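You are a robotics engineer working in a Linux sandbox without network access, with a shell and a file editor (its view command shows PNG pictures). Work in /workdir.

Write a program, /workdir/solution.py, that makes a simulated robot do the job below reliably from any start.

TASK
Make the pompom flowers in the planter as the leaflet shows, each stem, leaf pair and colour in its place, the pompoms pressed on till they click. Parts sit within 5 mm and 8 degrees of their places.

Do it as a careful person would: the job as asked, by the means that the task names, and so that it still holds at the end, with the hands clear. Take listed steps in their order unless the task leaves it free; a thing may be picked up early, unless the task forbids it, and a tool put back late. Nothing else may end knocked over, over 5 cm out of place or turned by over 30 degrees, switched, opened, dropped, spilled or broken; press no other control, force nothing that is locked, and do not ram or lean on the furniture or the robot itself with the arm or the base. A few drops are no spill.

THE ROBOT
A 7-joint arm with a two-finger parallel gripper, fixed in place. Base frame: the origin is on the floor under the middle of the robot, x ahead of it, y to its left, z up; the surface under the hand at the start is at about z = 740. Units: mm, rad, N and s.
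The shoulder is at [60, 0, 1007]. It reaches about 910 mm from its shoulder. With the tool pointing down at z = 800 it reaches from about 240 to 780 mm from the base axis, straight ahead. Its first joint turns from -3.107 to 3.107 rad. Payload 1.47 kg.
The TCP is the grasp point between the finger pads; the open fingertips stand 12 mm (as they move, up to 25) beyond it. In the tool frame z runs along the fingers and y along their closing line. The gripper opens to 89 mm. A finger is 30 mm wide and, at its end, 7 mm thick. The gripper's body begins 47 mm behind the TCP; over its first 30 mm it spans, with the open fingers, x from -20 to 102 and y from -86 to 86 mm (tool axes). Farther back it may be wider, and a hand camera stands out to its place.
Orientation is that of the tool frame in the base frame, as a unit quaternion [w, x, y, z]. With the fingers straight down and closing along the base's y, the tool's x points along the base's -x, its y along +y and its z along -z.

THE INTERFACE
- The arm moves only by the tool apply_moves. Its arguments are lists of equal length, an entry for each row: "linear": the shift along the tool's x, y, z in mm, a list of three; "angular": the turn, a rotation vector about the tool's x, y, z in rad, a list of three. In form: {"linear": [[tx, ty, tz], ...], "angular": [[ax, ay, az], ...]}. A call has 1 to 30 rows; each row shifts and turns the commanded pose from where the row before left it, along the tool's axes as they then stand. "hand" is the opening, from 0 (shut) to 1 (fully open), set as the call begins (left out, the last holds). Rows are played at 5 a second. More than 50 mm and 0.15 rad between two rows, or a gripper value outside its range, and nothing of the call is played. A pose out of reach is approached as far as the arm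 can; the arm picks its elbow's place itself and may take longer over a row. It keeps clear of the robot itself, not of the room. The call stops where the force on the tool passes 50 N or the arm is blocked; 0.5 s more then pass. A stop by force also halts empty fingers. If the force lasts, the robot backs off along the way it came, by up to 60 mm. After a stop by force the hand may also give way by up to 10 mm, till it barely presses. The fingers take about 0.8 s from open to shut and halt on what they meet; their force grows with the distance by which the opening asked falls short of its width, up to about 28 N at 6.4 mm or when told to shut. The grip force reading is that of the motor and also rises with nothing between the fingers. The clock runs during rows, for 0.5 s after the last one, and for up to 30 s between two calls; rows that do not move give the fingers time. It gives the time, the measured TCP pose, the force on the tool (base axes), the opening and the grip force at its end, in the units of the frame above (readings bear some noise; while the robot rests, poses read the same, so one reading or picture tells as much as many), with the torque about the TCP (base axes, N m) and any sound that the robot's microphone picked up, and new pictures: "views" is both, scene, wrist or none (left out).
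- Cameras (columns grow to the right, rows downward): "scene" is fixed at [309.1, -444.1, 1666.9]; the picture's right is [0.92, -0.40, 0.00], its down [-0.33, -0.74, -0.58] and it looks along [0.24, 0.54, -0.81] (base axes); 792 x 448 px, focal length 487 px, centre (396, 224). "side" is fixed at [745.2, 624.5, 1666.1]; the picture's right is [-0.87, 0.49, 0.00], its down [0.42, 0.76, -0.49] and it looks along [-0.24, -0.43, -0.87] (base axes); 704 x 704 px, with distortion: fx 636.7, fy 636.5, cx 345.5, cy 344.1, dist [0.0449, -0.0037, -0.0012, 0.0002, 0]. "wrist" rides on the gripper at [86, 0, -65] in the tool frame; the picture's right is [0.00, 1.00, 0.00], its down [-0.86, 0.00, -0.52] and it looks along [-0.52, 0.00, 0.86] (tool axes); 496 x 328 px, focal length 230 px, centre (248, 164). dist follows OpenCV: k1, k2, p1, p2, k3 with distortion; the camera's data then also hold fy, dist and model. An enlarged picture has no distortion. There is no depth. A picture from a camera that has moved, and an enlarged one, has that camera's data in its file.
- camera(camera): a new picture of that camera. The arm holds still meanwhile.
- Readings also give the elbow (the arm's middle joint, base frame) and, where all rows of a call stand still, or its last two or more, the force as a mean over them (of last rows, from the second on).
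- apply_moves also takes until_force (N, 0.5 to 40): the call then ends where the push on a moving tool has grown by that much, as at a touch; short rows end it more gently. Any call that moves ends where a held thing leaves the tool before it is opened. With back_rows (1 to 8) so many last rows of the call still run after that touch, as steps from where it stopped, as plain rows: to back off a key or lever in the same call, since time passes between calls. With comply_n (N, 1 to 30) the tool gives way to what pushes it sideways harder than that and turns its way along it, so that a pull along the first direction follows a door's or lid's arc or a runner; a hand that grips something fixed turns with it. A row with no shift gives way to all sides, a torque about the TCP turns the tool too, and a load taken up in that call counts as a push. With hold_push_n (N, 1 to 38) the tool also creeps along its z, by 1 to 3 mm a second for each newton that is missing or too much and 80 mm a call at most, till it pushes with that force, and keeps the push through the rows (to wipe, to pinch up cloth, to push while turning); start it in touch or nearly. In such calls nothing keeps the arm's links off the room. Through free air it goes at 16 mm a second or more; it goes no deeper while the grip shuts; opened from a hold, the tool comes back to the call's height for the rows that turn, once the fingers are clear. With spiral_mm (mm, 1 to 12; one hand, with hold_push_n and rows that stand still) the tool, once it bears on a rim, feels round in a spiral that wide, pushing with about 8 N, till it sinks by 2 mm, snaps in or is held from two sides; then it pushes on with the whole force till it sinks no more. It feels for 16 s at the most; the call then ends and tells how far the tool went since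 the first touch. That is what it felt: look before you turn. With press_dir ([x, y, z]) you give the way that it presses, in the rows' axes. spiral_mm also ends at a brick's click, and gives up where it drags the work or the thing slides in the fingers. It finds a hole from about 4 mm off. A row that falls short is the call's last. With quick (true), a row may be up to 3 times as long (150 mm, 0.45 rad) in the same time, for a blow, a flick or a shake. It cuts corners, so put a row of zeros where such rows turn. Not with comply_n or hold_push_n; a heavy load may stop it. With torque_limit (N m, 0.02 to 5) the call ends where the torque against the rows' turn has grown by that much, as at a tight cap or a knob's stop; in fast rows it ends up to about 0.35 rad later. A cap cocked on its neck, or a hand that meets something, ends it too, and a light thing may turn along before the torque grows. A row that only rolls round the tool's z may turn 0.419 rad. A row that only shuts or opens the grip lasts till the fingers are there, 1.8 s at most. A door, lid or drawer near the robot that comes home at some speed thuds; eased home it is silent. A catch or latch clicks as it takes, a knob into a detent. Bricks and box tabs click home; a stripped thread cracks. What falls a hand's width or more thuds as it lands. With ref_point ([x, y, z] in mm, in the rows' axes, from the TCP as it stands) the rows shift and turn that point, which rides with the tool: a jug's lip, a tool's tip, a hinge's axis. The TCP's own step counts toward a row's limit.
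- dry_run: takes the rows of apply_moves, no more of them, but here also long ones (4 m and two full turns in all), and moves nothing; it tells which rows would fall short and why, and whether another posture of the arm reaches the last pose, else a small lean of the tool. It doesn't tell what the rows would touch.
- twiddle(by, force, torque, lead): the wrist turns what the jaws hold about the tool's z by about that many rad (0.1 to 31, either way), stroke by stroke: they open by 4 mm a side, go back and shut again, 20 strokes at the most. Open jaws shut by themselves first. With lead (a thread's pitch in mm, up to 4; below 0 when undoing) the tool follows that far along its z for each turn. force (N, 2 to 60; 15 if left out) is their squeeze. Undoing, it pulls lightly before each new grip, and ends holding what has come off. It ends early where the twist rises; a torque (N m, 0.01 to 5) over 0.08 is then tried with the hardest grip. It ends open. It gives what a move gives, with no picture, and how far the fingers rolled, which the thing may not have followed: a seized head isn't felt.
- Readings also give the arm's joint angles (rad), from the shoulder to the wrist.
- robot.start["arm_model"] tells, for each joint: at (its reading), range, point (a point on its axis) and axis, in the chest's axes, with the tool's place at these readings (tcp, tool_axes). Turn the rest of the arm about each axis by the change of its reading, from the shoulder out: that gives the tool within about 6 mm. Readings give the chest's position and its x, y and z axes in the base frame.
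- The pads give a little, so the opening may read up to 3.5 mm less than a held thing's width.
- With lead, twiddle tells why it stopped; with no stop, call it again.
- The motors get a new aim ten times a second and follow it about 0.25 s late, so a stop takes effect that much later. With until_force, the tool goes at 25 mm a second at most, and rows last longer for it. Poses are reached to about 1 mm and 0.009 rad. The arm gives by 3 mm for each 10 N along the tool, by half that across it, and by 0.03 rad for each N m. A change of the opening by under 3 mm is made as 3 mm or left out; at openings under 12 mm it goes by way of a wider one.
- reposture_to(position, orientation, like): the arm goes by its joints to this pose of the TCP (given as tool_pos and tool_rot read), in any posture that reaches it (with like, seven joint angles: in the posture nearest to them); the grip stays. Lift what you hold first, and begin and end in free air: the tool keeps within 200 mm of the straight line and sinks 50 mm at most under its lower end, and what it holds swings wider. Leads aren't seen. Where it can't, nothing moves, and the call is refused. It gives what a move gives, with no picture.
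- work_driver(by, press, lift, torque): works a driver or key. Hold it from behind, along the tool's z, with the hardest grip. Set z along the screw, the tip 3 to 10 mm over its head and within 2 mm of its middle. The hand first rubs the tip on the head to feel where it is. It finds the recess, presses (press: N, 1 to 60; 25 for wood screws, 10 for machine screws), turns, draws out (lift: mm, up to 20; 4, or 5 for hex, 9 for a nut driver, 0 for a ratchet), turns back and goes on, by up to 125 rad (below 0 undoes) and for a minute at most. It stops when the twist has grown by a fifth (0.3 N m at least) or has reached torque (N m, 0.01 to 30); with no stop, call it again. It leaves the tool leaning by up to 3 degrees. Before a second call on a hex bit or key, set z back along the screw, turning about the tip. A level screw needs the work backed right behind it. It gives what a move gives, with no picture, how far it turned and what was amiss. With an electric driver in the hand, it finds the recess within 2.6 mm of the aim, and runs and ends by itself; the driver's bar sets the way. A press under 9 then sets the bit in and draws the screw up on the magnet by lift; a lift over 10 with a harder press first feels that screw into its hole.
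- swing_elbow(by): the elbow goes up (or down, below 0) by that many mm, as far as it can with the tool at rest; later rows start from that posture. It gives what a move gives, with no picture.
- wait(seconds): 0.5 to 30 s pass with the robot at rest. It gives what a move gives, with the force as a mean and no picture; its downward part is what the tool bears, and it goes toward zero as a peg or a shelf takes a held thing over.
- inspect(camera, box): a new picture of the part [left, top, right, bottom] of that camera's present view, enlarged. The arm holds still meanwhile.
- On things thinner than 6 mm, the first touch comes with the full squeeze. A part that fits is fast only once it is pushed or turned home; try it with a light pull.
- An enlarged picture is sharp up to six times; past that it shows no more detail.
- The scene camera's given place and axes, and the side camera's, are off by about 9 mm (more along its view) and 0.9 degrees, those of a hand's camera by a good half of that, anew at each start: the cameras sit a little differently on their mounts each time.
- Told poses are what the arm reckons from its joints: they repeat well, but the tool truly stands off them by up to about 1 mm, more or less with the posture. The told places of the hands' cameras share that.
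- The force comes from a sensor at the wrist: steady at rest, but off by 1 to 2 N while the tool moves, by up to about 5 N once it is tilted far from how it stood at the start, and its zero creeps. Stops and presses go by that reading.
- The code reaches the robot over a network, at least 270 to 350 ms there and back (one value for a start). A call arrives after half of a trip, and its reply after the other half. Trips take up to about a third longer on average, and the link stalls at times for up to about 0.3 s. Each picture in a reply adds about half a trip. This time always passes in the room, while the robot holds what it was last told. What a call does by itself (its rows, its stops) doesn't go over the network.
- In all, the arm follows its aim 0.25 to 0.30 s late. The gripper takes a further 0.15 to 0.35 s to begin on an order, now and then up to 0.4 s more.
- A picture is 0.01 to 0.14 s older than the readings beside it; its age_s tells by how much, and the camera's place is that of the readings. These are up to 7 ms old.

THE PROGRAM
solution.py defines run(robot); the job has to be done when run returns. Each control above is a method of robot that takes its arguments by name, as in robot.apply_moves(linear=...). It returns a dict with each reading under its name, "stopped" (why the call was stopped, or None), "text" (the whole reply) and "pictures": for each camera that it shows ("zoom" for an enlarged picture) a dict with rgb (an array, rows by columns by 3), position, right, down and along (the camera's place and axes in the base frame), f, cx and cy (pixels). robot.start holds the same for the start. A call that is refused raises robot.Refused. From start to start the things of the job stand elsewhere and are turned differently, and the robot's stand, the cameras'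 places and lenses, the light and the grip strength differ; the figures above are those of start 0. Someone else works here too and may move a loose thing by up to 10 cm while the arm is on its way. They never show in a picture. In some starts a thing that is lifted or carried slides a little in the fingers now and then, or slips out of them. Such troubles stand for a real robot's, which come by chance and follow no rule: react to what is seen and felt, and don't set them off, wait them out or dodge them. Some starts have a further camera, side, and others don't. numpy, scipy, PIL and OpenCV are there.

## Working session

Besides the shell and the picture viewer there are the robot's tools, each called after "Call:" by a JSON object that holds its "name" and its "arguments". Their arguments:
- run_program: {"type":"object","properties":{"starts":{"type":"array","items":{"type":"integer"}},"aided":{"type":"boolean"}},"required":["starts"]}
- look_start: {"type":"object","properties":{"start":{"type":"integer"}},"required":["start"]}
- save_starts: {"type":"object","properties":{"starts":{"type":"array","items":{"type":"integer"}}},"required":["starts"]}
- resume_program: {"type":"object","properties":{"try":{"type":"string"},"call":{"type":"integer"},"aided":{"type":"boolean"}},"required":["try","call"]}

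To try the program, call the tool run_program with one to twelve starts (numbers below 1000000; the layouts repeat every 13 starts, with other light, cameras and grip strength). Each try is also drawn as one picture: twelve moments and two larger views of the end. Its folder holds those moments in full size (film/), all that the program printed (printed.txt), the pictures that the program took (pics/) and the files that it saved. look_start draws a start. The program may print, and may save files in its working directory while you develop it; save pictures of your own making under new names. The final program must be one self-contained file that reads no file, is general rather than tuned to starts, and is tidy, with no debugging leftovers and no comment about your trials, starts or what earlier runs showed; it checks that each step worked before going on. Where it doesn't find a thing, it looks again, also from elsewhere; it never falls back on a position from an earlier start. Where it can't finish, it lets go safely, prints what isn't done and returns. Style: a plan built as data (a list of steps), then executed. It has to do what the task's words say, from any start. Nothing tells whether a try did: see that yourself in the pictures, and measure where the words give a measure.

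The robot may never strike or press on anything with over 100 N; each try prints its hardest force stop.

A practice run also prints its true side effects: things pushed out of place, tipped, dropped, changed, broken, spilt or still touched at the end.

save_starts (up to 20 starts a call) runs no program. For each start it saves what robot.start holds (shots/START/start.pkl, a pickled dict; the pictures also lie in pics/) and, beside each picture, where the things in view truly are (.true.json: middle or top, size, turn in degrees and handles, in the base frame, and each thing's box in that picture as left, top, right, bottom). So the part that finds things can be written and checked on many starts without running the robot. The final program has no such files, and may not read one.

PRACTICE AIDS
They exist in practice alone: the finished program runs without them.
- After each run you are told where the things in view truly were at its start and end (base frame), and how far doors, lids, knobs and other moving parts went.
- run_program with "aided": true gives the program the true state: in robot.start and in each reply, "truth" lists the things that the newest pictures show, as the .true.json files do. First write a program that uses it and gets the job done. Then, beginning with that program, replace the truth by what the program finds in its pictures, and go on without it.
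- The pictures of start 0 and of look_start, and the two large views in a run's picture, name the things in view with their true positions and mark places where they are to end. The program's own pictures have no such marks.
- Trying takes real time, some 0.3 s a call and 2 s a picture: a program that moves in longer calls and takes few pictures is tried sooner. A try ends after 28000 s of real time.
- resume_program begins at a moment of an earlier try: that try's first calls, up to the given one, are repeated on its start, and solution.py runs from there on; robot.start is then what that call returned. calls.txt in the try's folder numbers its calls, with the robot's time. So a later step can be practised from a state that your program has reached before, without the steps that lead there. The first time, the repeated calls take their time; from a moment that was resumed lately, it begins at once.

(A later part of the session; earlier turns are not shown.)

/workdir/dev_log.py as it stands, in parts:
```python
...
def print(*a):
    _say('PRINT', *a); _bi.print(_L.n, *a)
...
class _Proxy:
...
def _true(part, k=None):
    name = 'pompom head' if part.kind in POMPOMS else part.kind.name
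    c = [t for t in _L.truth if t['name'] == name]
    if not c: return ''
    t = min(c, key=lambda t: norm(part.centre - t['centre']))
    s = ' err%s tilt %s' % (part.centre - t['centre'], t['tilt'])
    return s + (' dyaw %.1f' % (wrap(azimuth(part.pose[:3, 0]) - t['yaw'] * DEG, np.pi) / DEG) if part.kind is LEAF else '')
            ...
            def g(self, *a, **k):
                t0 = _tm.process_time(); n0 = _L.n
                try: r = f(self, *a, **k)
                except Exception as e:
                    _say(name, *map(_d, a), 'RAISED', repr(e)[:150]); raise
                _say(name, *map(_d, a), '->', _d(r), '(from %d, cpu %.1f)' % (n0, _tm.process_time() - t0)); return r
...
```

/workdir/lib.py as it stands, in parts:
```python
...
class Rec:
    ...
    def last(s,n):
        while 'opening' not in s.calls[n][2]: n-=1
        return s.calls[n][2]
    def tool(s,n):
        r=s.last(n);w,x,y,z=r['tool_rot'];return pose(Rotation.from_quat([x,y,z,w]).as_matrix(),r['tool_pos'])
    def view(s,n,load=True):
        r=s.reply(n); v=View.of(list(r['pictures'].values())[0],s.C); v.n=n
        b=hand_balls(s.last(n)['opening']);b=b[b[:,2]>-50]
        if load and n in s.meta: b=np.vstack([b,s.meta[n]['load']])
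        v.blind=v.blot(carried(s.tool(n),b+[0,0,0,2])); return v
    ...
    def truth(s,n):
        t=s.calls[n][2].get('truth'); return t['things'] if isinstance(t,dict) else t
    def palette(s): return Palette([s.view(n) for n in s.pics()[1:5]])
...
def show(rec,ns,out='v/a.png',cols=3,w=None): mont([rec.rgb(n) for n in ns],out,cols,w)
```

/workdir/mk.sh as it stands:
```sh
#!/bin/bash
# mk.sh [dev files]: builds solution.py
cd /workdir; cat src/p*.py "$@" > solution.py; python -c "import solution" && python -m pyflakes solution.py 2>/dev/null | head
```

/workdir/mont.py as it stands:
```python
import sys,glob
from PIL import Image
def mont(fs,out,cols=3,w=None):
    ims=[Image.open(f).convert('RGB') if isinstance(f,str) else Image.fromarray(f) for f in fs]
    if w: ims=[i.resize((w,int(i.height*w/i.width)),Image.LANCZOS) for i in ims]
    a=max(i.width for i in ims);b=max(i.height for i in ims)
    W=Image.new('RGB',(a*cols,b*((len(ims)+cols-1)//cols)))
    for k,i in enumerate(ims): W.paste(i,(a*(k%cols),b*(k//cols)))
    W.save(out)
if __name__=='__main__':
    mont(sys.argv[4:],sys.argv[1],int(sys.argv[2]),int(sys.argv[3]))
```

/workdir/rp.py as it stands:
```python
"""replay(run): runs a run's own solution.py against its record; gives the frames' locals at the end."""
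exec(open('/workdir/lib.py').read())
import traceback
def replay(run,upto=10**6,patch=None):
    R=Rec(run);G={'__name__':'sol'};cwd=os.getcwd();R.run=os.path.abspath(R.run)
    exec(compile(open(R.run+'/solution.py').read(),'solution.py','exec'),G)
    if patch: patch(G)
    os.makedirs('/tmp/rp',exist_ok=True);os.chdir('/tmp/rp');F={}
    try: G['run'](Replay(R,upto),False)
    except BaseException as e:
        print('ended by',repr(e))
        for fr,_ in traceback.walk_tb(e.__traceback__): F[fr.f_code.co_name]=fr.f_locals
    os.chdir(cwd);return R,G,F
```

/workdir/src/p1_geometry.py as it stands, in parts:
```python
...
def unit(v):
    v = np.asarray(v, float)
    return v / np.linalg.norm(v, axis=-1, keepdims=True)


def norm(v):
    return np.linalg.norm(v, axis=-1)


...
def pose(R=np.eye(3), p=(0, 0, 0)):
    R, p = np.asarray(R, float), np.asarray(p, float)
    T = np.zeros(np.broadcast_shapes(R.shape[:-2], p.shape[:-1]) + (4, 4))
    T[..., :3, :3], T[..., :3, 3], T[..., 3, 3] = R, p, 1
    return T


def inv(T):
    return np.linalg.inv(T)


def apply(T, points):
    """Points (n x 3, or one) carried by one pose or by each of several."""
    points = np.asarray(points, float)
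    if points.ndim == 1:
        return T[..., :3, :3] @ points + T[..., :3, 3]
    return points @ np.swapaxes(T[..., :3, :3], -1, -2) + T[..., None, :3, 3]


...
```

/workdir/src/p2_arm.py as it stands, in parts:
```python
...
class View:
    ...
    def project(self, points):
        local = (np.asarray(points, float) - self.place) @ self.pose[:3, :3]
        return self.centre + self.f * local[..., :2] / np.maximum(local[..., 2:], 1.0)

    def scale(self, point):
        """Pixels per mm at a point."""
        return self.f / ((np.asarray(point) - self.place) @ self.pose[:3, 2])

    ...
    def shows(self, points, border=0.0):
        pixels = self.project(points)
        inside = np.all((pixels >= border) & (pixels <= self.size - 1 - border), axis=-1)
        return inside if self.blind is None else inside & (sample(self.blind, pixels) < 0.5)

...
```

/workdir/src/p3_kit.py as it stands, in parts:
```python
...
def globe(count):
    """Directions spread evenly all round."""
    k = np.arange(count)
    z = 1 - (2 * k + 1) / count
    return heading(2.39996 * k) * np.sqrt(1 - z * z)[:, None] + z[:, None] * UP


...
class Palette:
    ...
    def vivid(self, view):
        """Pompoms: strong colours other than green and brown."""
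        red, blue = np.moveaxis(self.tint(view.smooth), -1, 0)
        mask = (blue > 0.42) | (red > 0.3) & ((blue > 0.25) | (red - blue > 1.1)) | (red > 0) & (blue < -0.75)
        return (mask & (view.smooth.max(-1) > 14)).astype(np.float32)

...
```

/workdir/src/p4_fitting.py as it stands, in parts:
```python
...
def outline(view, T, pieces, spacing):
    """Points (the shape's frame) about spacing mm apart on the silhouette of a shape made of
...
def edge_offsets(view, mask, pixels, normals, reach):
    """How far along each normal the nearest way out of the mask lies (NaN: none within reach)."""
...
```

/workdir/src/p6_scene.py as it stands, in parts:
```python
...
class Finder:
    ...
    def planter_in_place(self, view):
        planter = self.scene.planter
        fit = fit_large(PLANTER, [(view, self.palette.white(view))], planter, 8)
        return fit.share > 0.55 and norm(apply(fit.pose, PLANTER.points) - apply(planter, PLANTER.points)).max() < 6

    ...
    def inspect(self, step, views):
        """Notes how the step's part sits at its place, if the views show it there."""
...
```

```bash
cd /workdir
grep -v "examine\|orient" runs/017_start0/log.txt | cut -c1-215 | sed -n 1,75p
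```

```text
  21    51 calibrate [530.5  79.  790. ] -> [525.4  87.3 790. ] (from 10, cpu 0.7)
  55   128 survey -> None (from 2, cpu 10.2)
  61   144 locate short stem -> <short stem [672.7 311.6 790.6] tilt 0.2 err[-1.3  1.6  0.6] tilt 0> (from 55, cpu 0.9)
  61   144 choose [<grip w8 o25 cost 2.0 at [ 0.   0.  81.1] axis [   0.    0. -100.]> <grip w8 o25 cost 2.7 at [ 0.   0.  88.1] axis [   0.    0. -100.]> <grip w8 o25 cost 2.0 at [-11.3   0.   80.1] axis [ 17.   0.
  66   158     refit short stem share 0.97 moved [ 0.  -0.3 -0. ] turned [-0.   0.  -0.1] <short stem [672.7 311.3 790.6] tilt 0.2 err[-1.3  1.3  0.6] tilt 0>
  72   169 take <short stem [672.7 311.3 790.6] tilt 0.2 err[ -0.3   0.3 -49.4] tilt 0> <grip w8 o25 cost 2.0 at [ 0.   0.  81.1] axis [   0.    0. -100.]> -> None (from 61, cpu 0.1)
  74   173 planter_in_place V74 -> True (from 74, cpu 0.0)
  77   181     refit short stem share 0.95 moved [-0.5  1.  -0.1] turned [-0.3  0.2 -0. ] <short stem [523.9  88.2 874.7] tilt 0.5 err[-1.1  1.2 -0.3] tilt 0>
  77   181 aim short stem@0 V77 -> [[525.1  87.4 790. ] [0. 0. 1.]] (from 77, cpu 0.0)
  81   190    ! [526.1  86.8 846.8] F [-0.1, -0.4, 0.6] op 8.0 stopped in row 15: the force on the tool changed by as much as was asked; the commanded pose now lies on the r
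  81   190 lower [525.1  87.4 790. ] [0. 0. 1.] 26.00 -> 24.10 (from 77, cpu 0.0)
  85   196     refit short stem share 0.86 moved [-0.2  0.1 -0.3] turned [-0.1 -0.1 -0. ] <short stem [525.2  87.3 810.3] tilt 0.1 err[-0.8  1.3 -0.7] tilt 0>
  85   196 inspect short stem@0 [V85] -> True (from 85, cpu 0.0)
  85   196 do short stem@0 -> None (from 2, cpu 12.5)
  91   207 locate medium stem -> <medium stem [560.8 319.8 807.1] tilt 0.4 err[-0.2  0.8  0.1] tilt 0> (from 85, cpu 0.5)
  91   207 choose [<grip w8 o25 cost 2.7 at [ 49.1   0.  100.9] axis [-50.   0. -87.]> <grip w8 o25 cost 3.4 at [ 49.1   0.  107.9] axis [-50.   0. -87.]> <grip w8 o25 cost 2.3 at [ 33.6   0.  108.1] axis [-34.   0.
  96   218     refit medium stem share 0.98 moved [-0.2 -0.3 -0. ] turned [-0.1 -0.1  0. ] <medium stem [560.6 319.5 807.1] tilt 0.3 err[-0.4  0.5  0.1] tilt 0>
 102   229 take <medium stem [560.6 319.5 807.1] tilt 0.3 err[  0.6   0.5 -49.9] tilt 1> <grip w8 o25 cost 2.0 at [  0.    0.  114.1] axis [   0.    0. -100.]> -> None (from 91, cpu 0.1)
 104   233 planter_in_place V104 -> True (from 104, cpu 0.0)
 107   240     refit medium stem share 0.96 moved [-0.4  0.5 -0.1] turned [-0.1 -0.   0.1] <medium stem [457.4 191.7 890.9] tilt 0.4 err[-0.6  0.7 -0.1] tilt 0>
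 107   240 aim medium stem@-2 V107 -> [[458.8 192.2 790. ] [0. 0. 1.]] (from 107, cpu 0.0)
 111   250    ! [460.3 192.2 879.8] F [0.2, -0.2, 0.5] op 8.0 stopped in row 15: the force on the tool changed by as much as was asked; the commanded pose now lies on the r
 111   250 lower [458.8 192.2 790. ] [0. 0. 1.] 26.00 -> 23.97 (from 107, cpu 0.0)
 115   256     refit medium stem share 0.90 moved [ 0.   0.1 -0.4] turned [-0.2  0.  -0. ] <medium stem [458.8 192.  826.7] tilt 0.2 err[-1.2  1.  -0.3] tilt 0>
 115   256 inspect medium stem@-2 [V115] -> True (from 115, cpu 0.0)
 115   256 do medium stem@-2 -> None (from 85, cpu 2.1)
 121   268 locate medium stem -> <medium stem [616.  316.2 807.1] tilt 0.2 err[-0.   1.2  0.1] tilt 0> (from 115, cpu 0.8)
 121   268 choose [<grip w8 o25 cost 2.1 at [ 17.1   0.  112.6] axis [-17.   0. -98.]> <grip w8 o25 cost 2.8 at [ 17.1   0.  119.6] axis [-17.   0. -98.]> <grip w8 o25 cost 2.0 at [  0.    0.  114.1] axis [   0.    
 126   283     refit medium stem share 0.93 moved [-0.7 -0.  -0. ] turned [0. 0. 0.] <medium stem [615.3 316.2 807.1] tilt 0.2 err[-0.7  1.2  0.1] tilt 0>
 132   293 take <medium stem [615.3 316.2 807.1] tilt 0.2 err[ -0.7   0.2 -49.9] tilt 0> <grip w8 o25 cost 2.0 at [  0.    0.  114.1] axis [   0.    0. -100.]> -> None (from 121, cpu 0.1)
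 134   298 planter_in_place V134 -> True (from 134, cpu 0.0)
 137   306     refit medium stem share 0.93 moved [-0.3  0.7 -0.2] turned [-0.4  0.1  0. ] <medium stem [592.1 -16.4 891.5] tilt 0.5 err[-0.9  0.6 -0.5] tilt 0>
 137   306 aim medium stem@2 V137 -> [[591.6 -17.4 790. ] [0. 0. 1.]] (from 137, cpu 0.0)
 141   315    ! [592.7 -17.8 879.4] F [0.4, -0.6, 0.6] op 8.0 stopped in row 15: the force on the tool changed by as much as was asked; the commanded pose now lies on the r
 141   315 lower [591.6 -17.4 790. ] [0. 0. 1.] 26.00 -> 24.17 (from 137, cpu 0.0)
 145   321     refit medium stem share 0.88 moved [-0.4  0.  -0.3] turned [-0.  -0.2 -0. ] <medium stem [591.5 -17.3 826.8] tilt 0.2 err[-0.5  0.7 -0.2] tilt 0>
 145   321 inspect medium stem@2 [V145] -> True (from 145, cpu 0.0)
 145   321 do medium stem@2 -> None (from 115, cpu 2.5)
 151   332 locate long stem -> <long stem [503.5 324.4 823.6] tilt 0.3 err[-1.5  1.4  0.6] tilt 0> (from 145, cpu 0.4)
 151   332 choose [<grip w8 o25 cost 2.8 at [ 65.7   0.  129.5] axis [-50.   0. -87.]> <grip w8 o25 cost 3.5 at [ 65.7   0.  136.5] axis [-50.   0. -87.]> <grip w8 o25 cost 2.3 at [ 44.9   0.  139.2] axis [-34.   0.
 156   345     refit long stem share 0.97 moved [ 0.3 -0.  -0. ] turned [-0.1 -0.1  0.1] <long stem [503.7 324.4 823.6] tilt 0.2 err[-1.3  1.4  0.6] tilt 0>
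 162   356 take <long stem [503.7 324.4 823.6] tilt 0.2 err[ -0.3   0.4 -50.4] tilt 0> <grip w8 o25 cost 2.0 at [  0.    0.  147.1] axis [   0.    0. -100.]> -> None (from 151, cpu 0.1)
 164   359 planter_in_place V164 -> True (from 164, cpu 0.0)
 167   367     refit long stem share 0.91 moved [-0.8  1.   0. ] turned [-0.1 -0.   0. ] <long stem [491.6 139.8 907.5] tilt 0.4 err[-0.4  0.8  0.5] tilt 0>
 167   367 aim long stem@-1 V167 -> [[492. 140. 790.] [0. 0. 1.]] (from 167, cpu 0.0)
 171   376 lower [492. 140. 790.] [0. 0. 1.] 26.00 -> 24.08 (from 167, cpu 0.0)
 175   382     refit long stem share 0.87 moved [-0.  -0.1 -0.7] turned [0.1 0.1 0. ] <long stem [492.1 139.5 842.9] tilt 0.1 err[-0.9  0.5 -1.1] tilt 0>
 175   382 inspect long stem@-1 [V175] -> True (from 175, cpu 0.0)
 175   382 do long stem@-1 -> None (from 145, cpu 2.3)
 181   394 locate long stem -> <long stem [728.1 308.8 823.6] tilt 0.4 err[0.1 0.8 0.6] tilt 0> (from 175, cpu 0.9)
 181   394 choose [<grip w8 o25 cost 2.9 at [-44.9   0.  139.2] axis [ 34.   0. -94.]> <grip w8 o25 cost 3.6 at [-44.9   0.  146.2] axis [ 34.   0. -94.]> <grip w8 o25 cost 3.9 at [ 72.7   0.  102.4] axis [-71.  -0.
 186   404     refit long stem share 0.94 moved [-0.6 -0.3 -0. ] turned [ 0.2  0.2 -0.1] <long stem [727.5 308.6 823.6] tilt 0.3 err[-0.5  0.6  0.6] tilt 0>
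 192   415 take <long stem [727.5 308.6 823.6] tilt 0.3 err[ -0.5  -0.4 -49.4] tilt 0> <grip w8 o25 cost 2.3 at [-22.8   0.  145.1] axis [ 17.  -0. -98.]> -> None (from 181, cpu 0.1)
 194   419 planter_in_place V194 -> True (from 194, cpu 0.0)
 197   426     refit long stem share 0.89 moved [-0.9  0.7 -0.1] turned [-0.5  0.6  0. ] <long stem [557.4  35.  923. ] tilt 0.8 err[-0.6  1.   0. ] tilt 1>
 197   426 aim long stem@1 V197 -> [[558.5  34.8 790. ] [0. 0. 1.]] (from 197, cpu 0.0)
 201   436 lower [558.5  34.8 790. ] [0. 0. 1.] 26.00 -> 24.17 (from 197, cpu 0.0)
 205   442     refit long stem share 0.77 moved [-0.4  0.4 -0.4] turned [-0.1 -0.   0. ] <long stem [558.3  35.3 843.2] tilt 0.1 err[-0.7  1.3 -0.8] tilt 0>
 205   442 inspect long stem@1 [V205] -> True (from 205, cpu 0.0)
 205   442 do long stem@1 -> None (from 175, cpu 2.5)
 211   457 locate leaf pair -> <leaf pair [689.8 346.1 756.4] tilt 0.0 yaw 179 err[-0.2  0.1  0.4] tilt 0 dyaw 0.5> (from 205, cpu 0.8)
 211   457 choose [] f 103.80 -> None (from 211, cpu 0.0)
 211   457 choose [<grip w67 o84 cost 5.4 at [21.5  0.  24.7] axis [-71.   0. -71.]> <grip w67 o84 cost 5.7 at [21.5  0.  28.7] axis [-71.   0. -71.]> <grip w67 o84 cost 2.8 at [17.2  0.  22.9] axis [-50.   0. -87.]
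 216   473     refit leaf pair share 0.00 moved [0. 0. 0.] turned [0. 0. 0.] <leaf pair [689.8 346.1 756.4] tilt 0.0 yaw 179 err[-18.2 -48.9   0.4] tilt 0 dyaw -1.5>
 216   473 take <leaf pair [689.8 346.1 756.4] tilt 0.0 yaw 179 err[-18.2 -48.9   0.4] tilt 0 dyaw -1.5> <grip w67 o84 cost 1.7 at [-12.3  -0.   25. ] axis [ 26.  -0. -97.]> RAISED Trouble("the leaf pair isn't where
 216   473 rearrange <leaf pair [689.8 346.1 756.4] tilt 0.0 yaw 179 err[-18.2 -48.9   0.4] tilt 0 dyaw -1.5> [<grip w67 o84 cost 5.4 at [21.5  0.  24.7] axis [-71.   0. -71.]> <grip w67 o84 cost 5.7 at [21.5  0.  2
 216   473 do leaf pair@-2 RAISED Trouble("the leaf pair isn't where it was")
 216   473 PRINT leaf pair at hole 1: the leaf pair isn't where it was
 219   481 recover leaf pair@-2 -> None (from 216, cpu 0.0)
 240   532 inspect leaf pair@-2 [V236 V238 V240] -> False (from 240, cpu 0.7)
 246   546 inspect leaf pair@-2 [V242 V244 V246] -> False (from 246, cpu 0.7)
 246   546 inspect long stem@1 [V236 V238 V240] -> True (from 246, cpu 0.1)
 246   546 inspect long stem@-1 [V236 V238 V240] -> True (from 246, cpu 0.1)
 246   546 inspect medium stem@2 [V236 V238 V240] -> True (from 246, cpu 0.1)
 246   546 inspect medium stem@-2 [V236 V238 V240] -> True (from 246, cpu 0.1)
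```

```bash
cd /workdir; cat > lg.sh <<'EOF'
#!/bin/bash
# lg.sh run from to [pattern to drop]
awk -v a=$2 -v b=$3 '$1>=a && $1<=b' runs/$1/log.txt | grep -v "${4:-examine\|orient\|planter_in_place.*True\|inspect.*True\| do .*None}" | sed -E 's/choose \[.*\] f [0-9.]+ /choose /; s/(rearrange <[^>]*>) \[.*\] (->|RAISED)/\1 \2/; s/stopped in row [0-9]+: the force on the tool changed by as much as was asked; the commanded pose now lies on the r[a-z ]*/touch/; s/, cpu 0\.[0-9]\)/)/; s/ +/ /g' | cut -c1-${W:-190}
EOF
chmod +x lg.sh; ./lg.sh 017_start0 260 520 | grep -v "refit .* stem share 0.[789]"
```

```text
 265 589 locate leaf pair -> <leaf pair [531.2 478.6 756.4] tilt 0.0 yaw -115 err[-0.8 1.6 0.4] tilt 0 dyaw -0.3> (from 259)
 265 589 choose -> <grip w17 o34 cost 0.7 at [-7. 0. 27.] axis [ -0. 0. -100.]> (from 265)
 270 604 refit leaf pair share 1.00 moved [-0.4 -0.4 0. ] turned [-0. 0. 0.3] <leaf pair [530.9 478.1 756.5] tilt 0.0 yaw -115 err[-1.1 1.1 0.5] tilt 0 dyaw 0.0>
 276 614 take <leaf pair [530.9 478.1 756.5] tilt 0.0 yaw -115 err[ -0.1 0.1 -49.5] tilt 0 dyaw 1.0> <grip w17 o34 cost 0.7 at [-7. 0. 27.] axis [ -0. 0. -100.]> -> None (from 265)
 280 622 refit leaf pair share 0.87 moved [0. 1.1 0.6] turned [-0.3 -0.6 -0.3] <leaf pair [459.6 191.8 939.7] tilt 0.7 yaw 157 err[0.6 0.8 0.7] tilt 0 dyaw 0.3>
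 280 622 aim leaf pair@-2 V280 -> [[459.7 191.9 888.3] [-0. 0. 1.]] (from 280)
 285 636 lower [459.7 191.9 888.3] [-0. 0. 1.] 63.30 -> 63.42 (from 280)
 289 643 refit leaf pair share 0.99 moved [-1.2 1.8 -0.1] turned [-0.3 -0.5 -0.1] <leaf pair [459.2 192.3 834.8] tilt 0.6 yaw -23 err[0.2 1.3 0.8] tilt 0 dyaw 0.2>
 295 658 locate leaf pair -> <leaf pair [707.8 395.5 756.4] tilt 0.0 yaw -179 err[-0.2 0.5 0.4] tilt 0 dyaw 1.0> (from 289, cpu 1.1)
 295 658 choose -> <grip w17 o34 cost 4.3 at [10.5 -0. 30.1] axis [-50. -0. -87.]> (from 295)
 300 672 refit leaf pair share 1.00 moved [ 0.8 -0.1 0.1] turned [ 0. -0.1 -0.7] <leaf pair [708.5 395.3 756.5] tilt 0.1 yaw -180 err[0.5 0.3 0.5] tilt 0 dyaw 0.3>
 306 683 take <leaf pair [708.5 395.3 756.5] tilt 0.1 yaw -180 err[ 0.5 0.3 -49.5] tilt 0 dyaw 0.3> <grip w17 o34 cost 4.3 at [10.5 -0. 30.1] axis [-50. -0. -87.]> -> None (from 295)
 311 695 refit leaf pair share 0.49 moved [0.1 1.2 1.1] turned [ 0.2 0.3 -0. ] <leaf pair [592.3 -17.9 939.6] tilt 0.4 yaw -23 err[0.3 1.1 0.6] tilt 0 dyaw 0.3>
 311 695 refit leaf pair share 0.50 moved [-0.3 1.4 1. ] turned [ 0.7 1.4 -0.1] <leaf pair [591.9 -17.7 939.5] tilt 1.6 yaw -23 err[-0.1 1.3 0.5] tilt 0 dyaw 0.2>
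 311 695 aim leaf pair@2 V311 -> [[592.4 -17.6 888.3] [-0. 0. 1.]] (from 311)
 316 709 lower [592.4 -17.6 888.3] [-0. 0. 1.] 63.30 -> 62.92 (from 311)
 320 717 refit leaf pair share 0.86 moved [-0.5 1.5 0. ] turned [0.1 0.2 0. ] <leaf pair [592.6 -17.4 834.9] tilt 0.3 yaw -23 err[0.6 1.6 0.9] tilt 0 dyaw 0.4>
 327 735 locate leaf pair -> <leaf pair [663.6 453. 756.4] tilt 0.0 yaw 55 err[-0.4 1. 0.4] tilt 0 dyaw 0.3> (from 320)
 327 735 choose -> <grip w17 o34 cost 2.7 at [10.5 0. 30.1] axis [-50. 0. -87.]> (from 327)
 333 754 refit leaf pair share 1.00 moved [ 0.5 -0.4 0. ] turned [ 0.1 -0. -0.4] <leaf pair [664.2 452.6 756.5] tilt 0.1 yaw 55 err[0.2 0.6 0.5] tilt 0 dyaw -0.1>
 339 765 take <leaf pair [664.2 452.6 756.5] tilt 0.1 yaw 55 err[ 0.2 0.6 -49.5] tilt 0 dyaw -0.1> <grip w17 o34 cost 2.7 at [10.5 0. 30.1] axis [-50. 0. -87.]> -> None (from 327)
 343 773 refit leaf pair share 0.66 moved [-0.5 0.2 0.6] turned [-0.2 0. 0. ] <leaf pair [493.6 137.9 971.8] tilt 0.2 yaw 87 err[-0.4 0.9 -0.2] tilt 0 dyaw 0.4>
 343 773 aim leaf pair@-1 V343 -> [[493. 139.9 921.2] [0. 0. 1.]] (from 343)
 348 788 lower [493. 139.9 921.2] [0. 0. 1.] 83.30 -> 83.31 (from 343)
 352 797 refit leaf pair share 0.86 moved [-0.3 0.7 0.3] turned [0.1 0.4 0.1] <leaf pair [493.3 138.9 848.2] tilt 0.4 yaw -93 err[ 0.3 -0.1 0.2] tilt 0 dyaw 0.4>
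 356 808 locate leaf pair -> <leaf pair [742.7 451.1 756.4] tilt 0.0 yaw -173 err[0.7 1.1 0.4] tilt 0 dyaw -0.2> (from 352)
 356 808 choose -> <grip w17 o34 cost 2.7 at [10.5 -0. 30.1] axis [-50. -0. -87.]> (from 356)
 361 824 refit leaf pair share 1.00 moved [-0.4 -0.5 0. ] turned [ 0. -0.1 0.1] <leaf pair [742.4 450.6 756.5] tilt 0.1 yaw -173 err[0.4 0.6 0.5] tilt 0 dyaw -0.1>
 367 835 take <leaf pair [742.4 450.6 756.5] tilt 0.1 yaw -173 err[ -0.6 -0.4 -50.5] tilt 0 dyaw -0.1> <grip w17 o34 cost 2.7 at [10.5 -0. 30.1] axis [-50. -0. -87.]> -> None (from 356)
 371 843 refit leaf pair share 0.97 moved [-0.5 -0. 0.2] turned [0.4 0. 0.1] <leaf pair [559.6 33.9 972.2] tilt 0.4 yaw 87 err[-0.4 -0.1 0.2] tilt 0 dyaw 0.2>
 371 843 aim leaf pair@1 V371 -> [[558.4 34.7 921.2] [-0. 0. 1.]] (from 371)
 376 858 lower [558.4 34.7 921.2] [-0. 0. 1.] 83.30 -> 83.73 (from 371)
 380 867 refit leaf pair share 0.87 moved [-1.4 1.7 0.1] turned [-0.9 0.2 -0.2] <leaf pair [558.5 35.1 848. ] tilt 1.0 yaw -93 err[-0.5 1.1 0. ] tilt 1 dyaw 0.2>
 386 878 locate blue pompom -> <blue pompom [ 569.7 -256. 765.5] tilt 0.0 err[-0.3 1. -0.5] tilt 0> (from 380)
 386 878 choose -> <grip w40 o58 cost 0.7 at [ 0. 0. 26.8] axis [ 0. -0. -100.]> (from 386)
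 391 892 refit blue pompom share 1.00 moved [-0.9 0.2 0.1] turned [ 0. -0. 0.] <blue pompom [ 568.9 -255.7 765.6] tilt 0.0 err[-1.1 1.3 -0.4] tilt 0>
 397 904 take <blue pompom [ 568.9 -255.7 765.6] tilt 0.0 err[ -1.1 1.3 -50.4] tilt 0> <grip w40 o58 cost 0.7 at [ 0. 0. 26.8] axis [ 0. -0. -100.]> -> None (from 386)
 402 914 refit blue pompom share 1.00 moved [0.3 0.5 0.1] turned [-0. 0. -0.] <blue pompom [527. 87.1 915.1] tilt 0.3 err[-2. 1.1 -0.9] tilt 0>
 402 914 aim blue pompom@0 V402 -> [[525.8 87.2 855.3] [-0. 0. 1.]] (from 402)
 406 921 ! [527. 87.8 881. ] F [0.8, -0.2, 0.9] op 39.9 touch
 406 921 lower [525.8 87.2 855.3] [-0. 0. 1.] 13.70 -> 0.75 (from 402)
 410 926 refit blue pompom share 1.00 moved [0.2 0.5 0.1] turned [-0. 0. -0.] <blue pompom [527. 86.7 915.9] tilt 0.2 err[-2. 0.7 -0.1] tilt 0>
 410 926 aim blue pompom@0 V410 -> [[525.9 87.4 855.3] [-0. 0. 1.]] (from 410)
 414 933 ! [527. 87.2 881.1] F [0.6, -0.1, 1.0] op 39.9 touch
 414 933 lower [525.9 87.4 855.3] [-0. 0. 1.] 13.70 -> 0.44 (from 410)
 418 938 refit blue pompom share 1.00 moved [0.2 0.7 0.3] turned [-0. 0. -0.] <blue pompom [527. 85.9 915.2] tilt 0.3 err[-2. 0.9 -0.8] tilt 0>
 418 938 aim blue pompom@0 V418 -> [[526.1 87.3 855.3] [-0. 0. 1.]] (from 418)
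 422 944 ! [528.7 86.5 880.8] F [0.6, -0.1, 0.5] op 39.9 touch
 422 944 lower [527.7 87. 855.3] [-0. 0. 1.] 13.70 -> 0.60 (from 418)
 426 949 refit blue pompom share 1.00 moved [0.3 0.8 0.1] turned [-0. 0. -0.] <blue pompom [527.2 85.8 915.4] tilt 0.3 err[-1.8 0.8 -0.6] tilt 0>
 426 949 aim blue pompom@0 V426 -> [[526.2 87.4 855.3] [-0. 0. 1.]] (from 426)
 430 957 lower [524.6 87.6 855.3] [-0. 0. 1.] 13.70 -> 12.23 (from 426)
 434 962 refit blue pompom share 1.00 moved [-1.7 1.9 1.3] turned [-0. -0. -0.] <blue pompom [525. 87.7 862.9] tilt 0.0 err[-1. 1.7 -1.1] tilt 0>
 441 976 ! [525.9 88.4 907.1] F [0.4, -0.3, 1.4] op 0.0 touch: snap
 443 980 refit blue pompom share 1.00 moved [-1.7 1.5 0.2] turned [-0. -0. 0.] <blue pompom [525. 87.3 861.8] tilt 0.0 err[-1. 1.3 -0.2] tilt 0>
 443 980 press blue pompom@0 -> None (from 434)
 449 991 locate yellow pompom -> <yellow pompom [ 627.8 -301.4 766.1] tilt 0.0 err[-0.2 0.6 0.1] tilt 0> (from 443)
 449 991 choose -> <grip w40 o58 cost 0.7 at [ 0. 0. 26.8] axis [ 0. -0. -100.]> (from 449)
 454 1007 refit yellow pompom share 1.00 moved [-0.7 0. 0. ] turned [-0. -0. 0.] <yellow pompom [ 627.1 -301.4 766.1] tilt 0.0 err[-0.9 0.6 0.1] tilt 0>
 460 1018 take <yellow pompom [ 627.1 -301.4 766.1] tilt 0.0 err[ -0.9 0.6 -49.9] tilt 1> <grip w40 o58 cost 0.7 at [ 0. 0. 26.8] axis [ 0. -0. -100.]> -> None (from 449)
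 464 1027 refit yellow pompom share 1.00 moved [-0.2 0.7 0.2] turned [-0. -0. -0.] <yellow pompom [460.3 191.7 949. ] tilt 0.2 err[-0.7 0.7 0. ] tilt 1>
 464 1027 refit medium stem share 0.48 moved [-0.6 1.5 -0. ] turned [-0.3 -0.4 -0. ] <medium stem [459.7 192. 827.1] tilt 0.5 err[-0.3 1. 0.1] tilt 0>
 464 1027 aim yellow pompom@-2 V464 -> None (from 464)
 470 1034 find_planter_again -> None (from 464)
 474 1040 refit yellow pompom share 1.00 moved [-0.3 0.5 0.4] turned [-0. -0. -0.] <yellow pompom [458.9 191.3 949.1] tilt 0.2 err[-1.1 0.3 0.1] tilt 1>
 474 1040 refit medium stem share 0.45 moved [-0. 0.1 -0. ] turned [-0.2 0. -0. ] <medium stem [458.8 191.9 827.1] tilt 0.2 err[-1.2 0.9 0.1] tilt 0>
 474 1040 aim yellow pompom@-2 V474 -> None (from 474)
 480 1048 find_planter_again -> None (from 474)
 484 1054 refit yellow pompom share 1.00 moved [-0.2 0.6 0.3] turned [-0. -0. -0.] <yellow pompom [457.9 190.8 948. ] tilt 0.2 err[-1.1 0.8 -0. ] tilt 1>
 484 1054 refit medium stem share 0.45 moved [ 0.8 1.1 -0. ] turned [-0.2 0.5 0. ] <medium stem [458.2 192. 827.1] tilt 0.6 err[-1.8 1. 0.1] tilt 0>
 484 1054 aim yellow pompom@-2 V484 -> None (from 484)
 490 1061 find_planter_again -> None (from 484)
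 494 1068 refit yellow pompom share 1.00 moved [-0.3 0.6 0.5] turned [-0. -0. -0.] <yellow pompom [459. 192. 948.1] tilt 0.2 err[-1. 1. 0.1] tilt 1>
 494 1068 refit medium stem share 0.44 moved [-0.1 -0. -0. ] turned [-0.2 -0. -0. ] <medium stem [458.8 191.8 827.1] tilt 0.2 err[-1.2 0.8 0.1] tilt 0>
 494 1068 aim yellow pompom@-2 V494 -> None (from 494)
 500 1075 find_planter_again -> None (from 494)
 504 1082 refit yellow pompom share 1.00 moved [-0.2 0.9 0.2] turned [-0. -0. 0.] <yellow pompom [458.7 192.4 948.3] tilt 0.2 err[-1.3 0.4 0.3] tilt 1>
 504 1082 refit medium stem share 0.45 moved [ 0.2 0.2 -0. ] turned [-0.2 0.2 0. ] <medium stem [459. 192.2 827.1] tilt 0.3 err[-1. 1.2 0.1] tilt 0>
 504 1082 aim yellow pompom@-2 V504 -> None (from 504)
 510 1088 find_planter_again -> None (from 504)
 510 1088 do yellow pompom@-2 RAISED Trouble("the yellow pompom can't be lined up with its place")
 510 1088 PRINT yellow pompom at hole 1: the yellow pompom can't be lined up with its place
 514 1107 ! [331.6 384.9 767.4] F [0.6, -0.2, 0.3] op 41.2 touch
 517 1113 lay_down -> None (from 511)
 517 1113 recover yellow pompom@-2 -> None (from 510)
```

```bash
cd /workdir; cat > t17.py <<'EOF'
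exec(open('lib.py').read())
for run in sys.argv[1:]:
    R=Rec(run);last={}
    for n,c in enumerate(R.calls):
        for t in R.truth(n) or []:
            if t['name']=='leaf pair' and 825<t['centre'][2]<852:
                k=(round(t['centre'][0]/30),round(t['centre'][1]/30))
                if k not in last or abs(last[k][0]-t['yaw'])>1: print(run,'n',last.get(k,(0,0))[1],'->',n,t['centre'],t['yaw'],t['tilt'])
                last[k]=(t['yaw'],n)
EOF
python t17.py 017_start0 017_start3; ./lg.sh 017_start3 255 465 | grep "choose\|lower\|do \|press"; python - <<'EOF'
exec(open('lib.py').read())
R=Rec('017_start0');show(R,[311,343,371,380,402,464],cols=3)
EOF
```

```text
017_start0 n 0 -> 285 [459.0, 192.0, 834.0] -23.0 0
017_start0 n 0 -> 316 [593.0, -19.0, 835.0] 157.0 0
017_start0 n 0 -> 348 [493.0, 139.0, 848.0] -93.0 0
017_start0 n 374 -> 375 [592.0, -19.0, 834.0] 164.0 1
017_start0 n 0 -> 376 [559.0, 36.0, 848.0] -93.0 0
017_start3 n 0 -> 285 [447.0, 99.0, 834.0] 22.0 0
017_start3 n 285 -> 286 [447.0, 99.0, 834.0] 15.0 1
017_start3 n 0 -> 315 [689.0, 46.0, 836.0] 22.0 1
017_start3 n 315 -> 316 [689.0, 47.0, 834.0] 27.0 1
017_start3 n 316 -> 317 [689.0, 47.0, 834.0] 32.0 1
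017_start3 n 0 -> 368 [507.0, 86.0, 847.0] 131.0 1
017_start3 n 0 -> 398 [629.0, 60.0, 848.0] -47.0 0
 265 577 choose -> <grip w17 o34 cost 0.7 at [-7. 0. 27.] axis [ -0. 0. -100.]> (from 265)
 285 621 lower [445.7 98.3 888.3] [0. 0. 1.] 63.30 -> 63.84 (from 280)
 295 644 choose -> <grip w17 o34 cost 0.7 at [-7. 0. 27.] axis [ -0. 0. -100.]> (from 295)
 315 690 lower [688.4 46.4 888.3] [0. 0. 1.] 63.30 -> 62.96 (from 310)
 324 712 choose -> None (from 324)
 324 712 choose -> <grip w17 o34 cost 1.5 at [-10.5 0. 30.1] axis [ 50. 0. -87.]> (from 324)
 347 774 choose -> <grip w17 o34 cost 0.7 at [-7. -0. 27.] axis [ 0. -0. -100.]> (from 347)
 367 823 lower [506.3 85.6 921.3] [0. 0. 1.] 63.80 -> 64.36 (from 362)
 377 845 choose -> <grip w17 o34 cost 2.6 at [10.5 -0. 30.1] axis [-50. -0. -87.]> (from 377)
 398 900 lower [627.7 59.3 921.2] [0. 0. 1.] 83.30 -> 83.18 (from 393)
 408 920 choose -> <grip w40 o58 cost 0.7 at [ 0. 0. 26.8] axis [ 0. -0. -100.]> (from 408)
 428 965 lower [566.9 72.4 855.3] [0. 0. 1.] 13.70 -> 11.73 (from 424)
 441 987 press blue pompom@0 -> None (from 432)
 447 1000 choose -> <grip w40 o58 cost 0.7 at [ 0. 0. 26.8] axis [ 0. -0. -100.]> (from 447)
```

View /workdir/v/a.png

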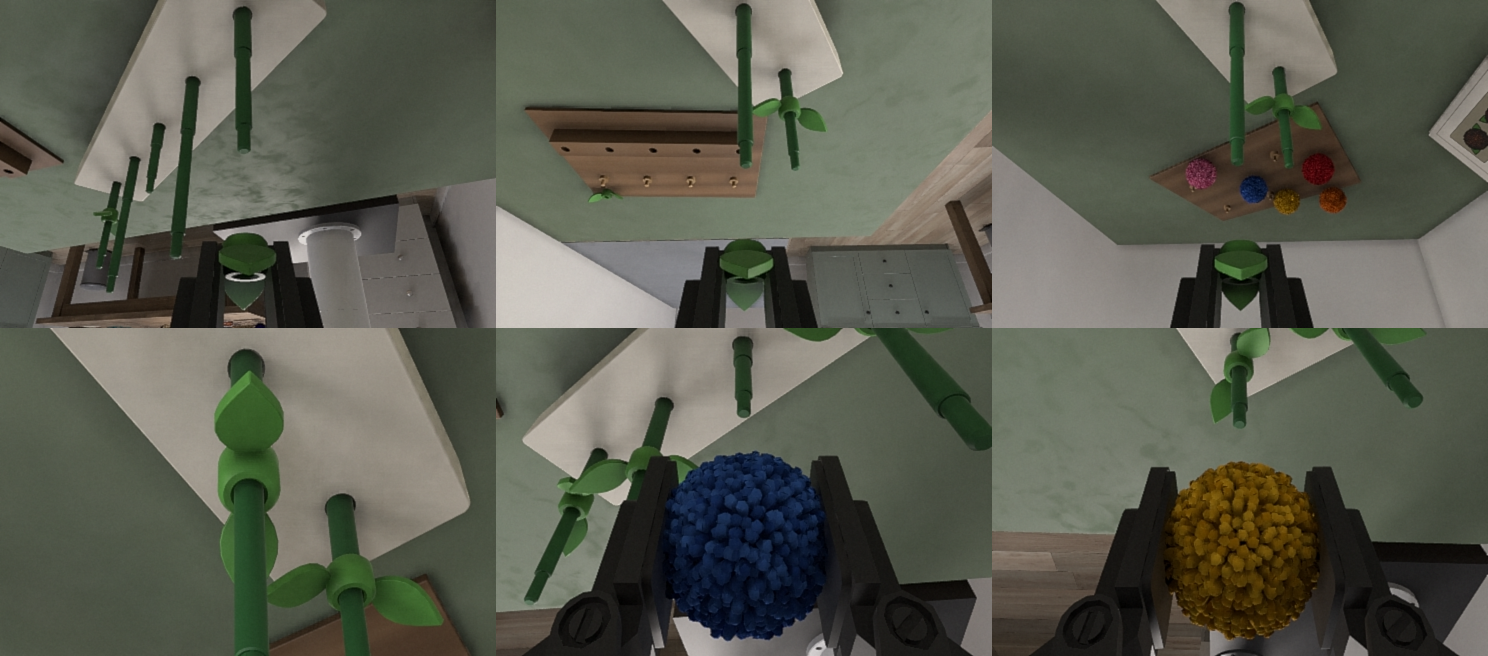

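```bash
cd /workdir; cat > t18.py <<'EOF'
exec(open('lib.py').read())
import re
def circ(v,pal,c,R,free):
    x=np.r_[c,R]
    for it in range(6):
        p,n=outline(v,pose(p=x[:3]),[x[3]*globe(2500)],0.7);p=p+x[:3];ok=v.shows(p,2);p,n=p[ok],n[ok]
        px,sc=v.project(p),v.scale(p);o=edge_offsets(v,pal.vivid(v),px,n,2.5*sc.mean())/sc
        fl=np.sum(n*(px-v.centre),1,keepdims=True)/v.f;ow=np.hstack([n,-fl])@v.pose[:3,:3].T;g=np.isfinite(o)
        x[:3]+=np.linalg.lstsq(unit(ow)[g],(o/norm(ow))[g],rcond=None)[0]
    return x,o[g].std(),g.sum()*.7
for run in sys.argv[1:]:
    R=Rec(run);pal=R.palette()
    for l in open(R.run+'/log.txt'):
        m=re.match(r' *(\d+) +\d+ +refit (\w+) pompom share.*pompom \[(.*?)\]',l)
        if m and len(R.meta[int(m[1])]['load']):
            n=int(m[1]);c=np.array(m[3].split(),float);v=R.view(n,False);T=R.tool(n)
            t=min([t for t in R.truth(n) if t['name']=='pompom head'],key=lambda t:norm(c-t['centre']))
            x,s,L=circ(v,pal,c,22.6,0)
            print(run[4:],n,m[2],'old',apply(inv(T),c).round(1),'free',apply(inv(T),x[:3]).round(1),'truth',apply(inv(T),np.array(t['centre'],float)).round(1),'sd %.2f L %.0f'%(s,L))
EOF
python t18.py 017_start0 017_start3 | awk 'NR<=6 || NR%3==0'
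```

```text
start0 402 blue old [-0.3 -0.4  6.5] free [ 0.5 -0.4  5.9] truth [1.8 0.4 5.6] sd 0.45 L 77
start0 410 blue old [-0.3 -0.4  6.2] free [ 0.3 -0.5  5.7] truth [1.7 0.1 6.1] sd 0.45 L 78
start0 418 blue old [-0.5 -0.6  6.1] free [ 0.1 -0.6  5.7] truth [ 1.6 -0.   5.3] sd 0.45 L 78
start0 426 blue old [-0.4 -0.7  6.2] free [ 0.2 -0.7  5.9] truth [ 1.5 -0.2  5.6] sd 0.44 L 77
start0 464 yellow old [-0.2 -0.7  6.9] free [-1.  -0.7  7.4] truth [0.5 0.  6.9] sd 0.43 L 84
start0 474 yellow old [-0.3 -0.5  6.6] free [-0.9 -0.5  7. ] truth [ 0.8 -0.1  6.7] sd 0.43 L 83
start0 504 yellow old [-0.2 -0.9  6.8] free [-0.8 -1.   7.2] truth [ 1.1 -0.4  7.1] sd 0.42 L 85
start0 604 yellow old [ 0.1 -0.7  5.9] free [-1.  -0.7  6.4] truth [0.3 0.5 6.2] sd 0.43 L 82
start0 705 yellow old [ 0.1 -0.9  5.5] free [-0.9 -1.1  6. ] truth [0.5 0.2 5.9] sd 0.41 L 82
start0 735 yellow old [ 0.2 -0.7  5.5] free [-0.8 -0.8  6. ] truth [ 1.  -0.4  5.2] sd 0.43 L 81
start3 462 yellow old [-0.4 -0.1  6.9] free [-1.4 -0.1  7.7] truth [ 0.8 -0.5  6.7] sd 0.45 L 82
start3 492 yellow old [-0.2 -0.1  7. ] free [-1.2  0.   7.7] truth [0.8 0.1 6.5] sd 0.45 L 83
start3 591 yellow old [ 0.3 -0.2  7.1] free [-0.4 -0.1  7.6] truth [ 2.  -0.4  6.6] sd 0.45 L 84
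start3 621 yellow old [ 0.2 -0.1  7. ] free [-0.2 -0.1  7.4] truth [ 1.5 -0.2  6.6] sd 0.45 L 82
start3 742 yellow old [-0.3  0.3  6.7] free [-2.3  0.4  8. ] truth [1.4 0.  6.2] sd 0.62 L 74
```

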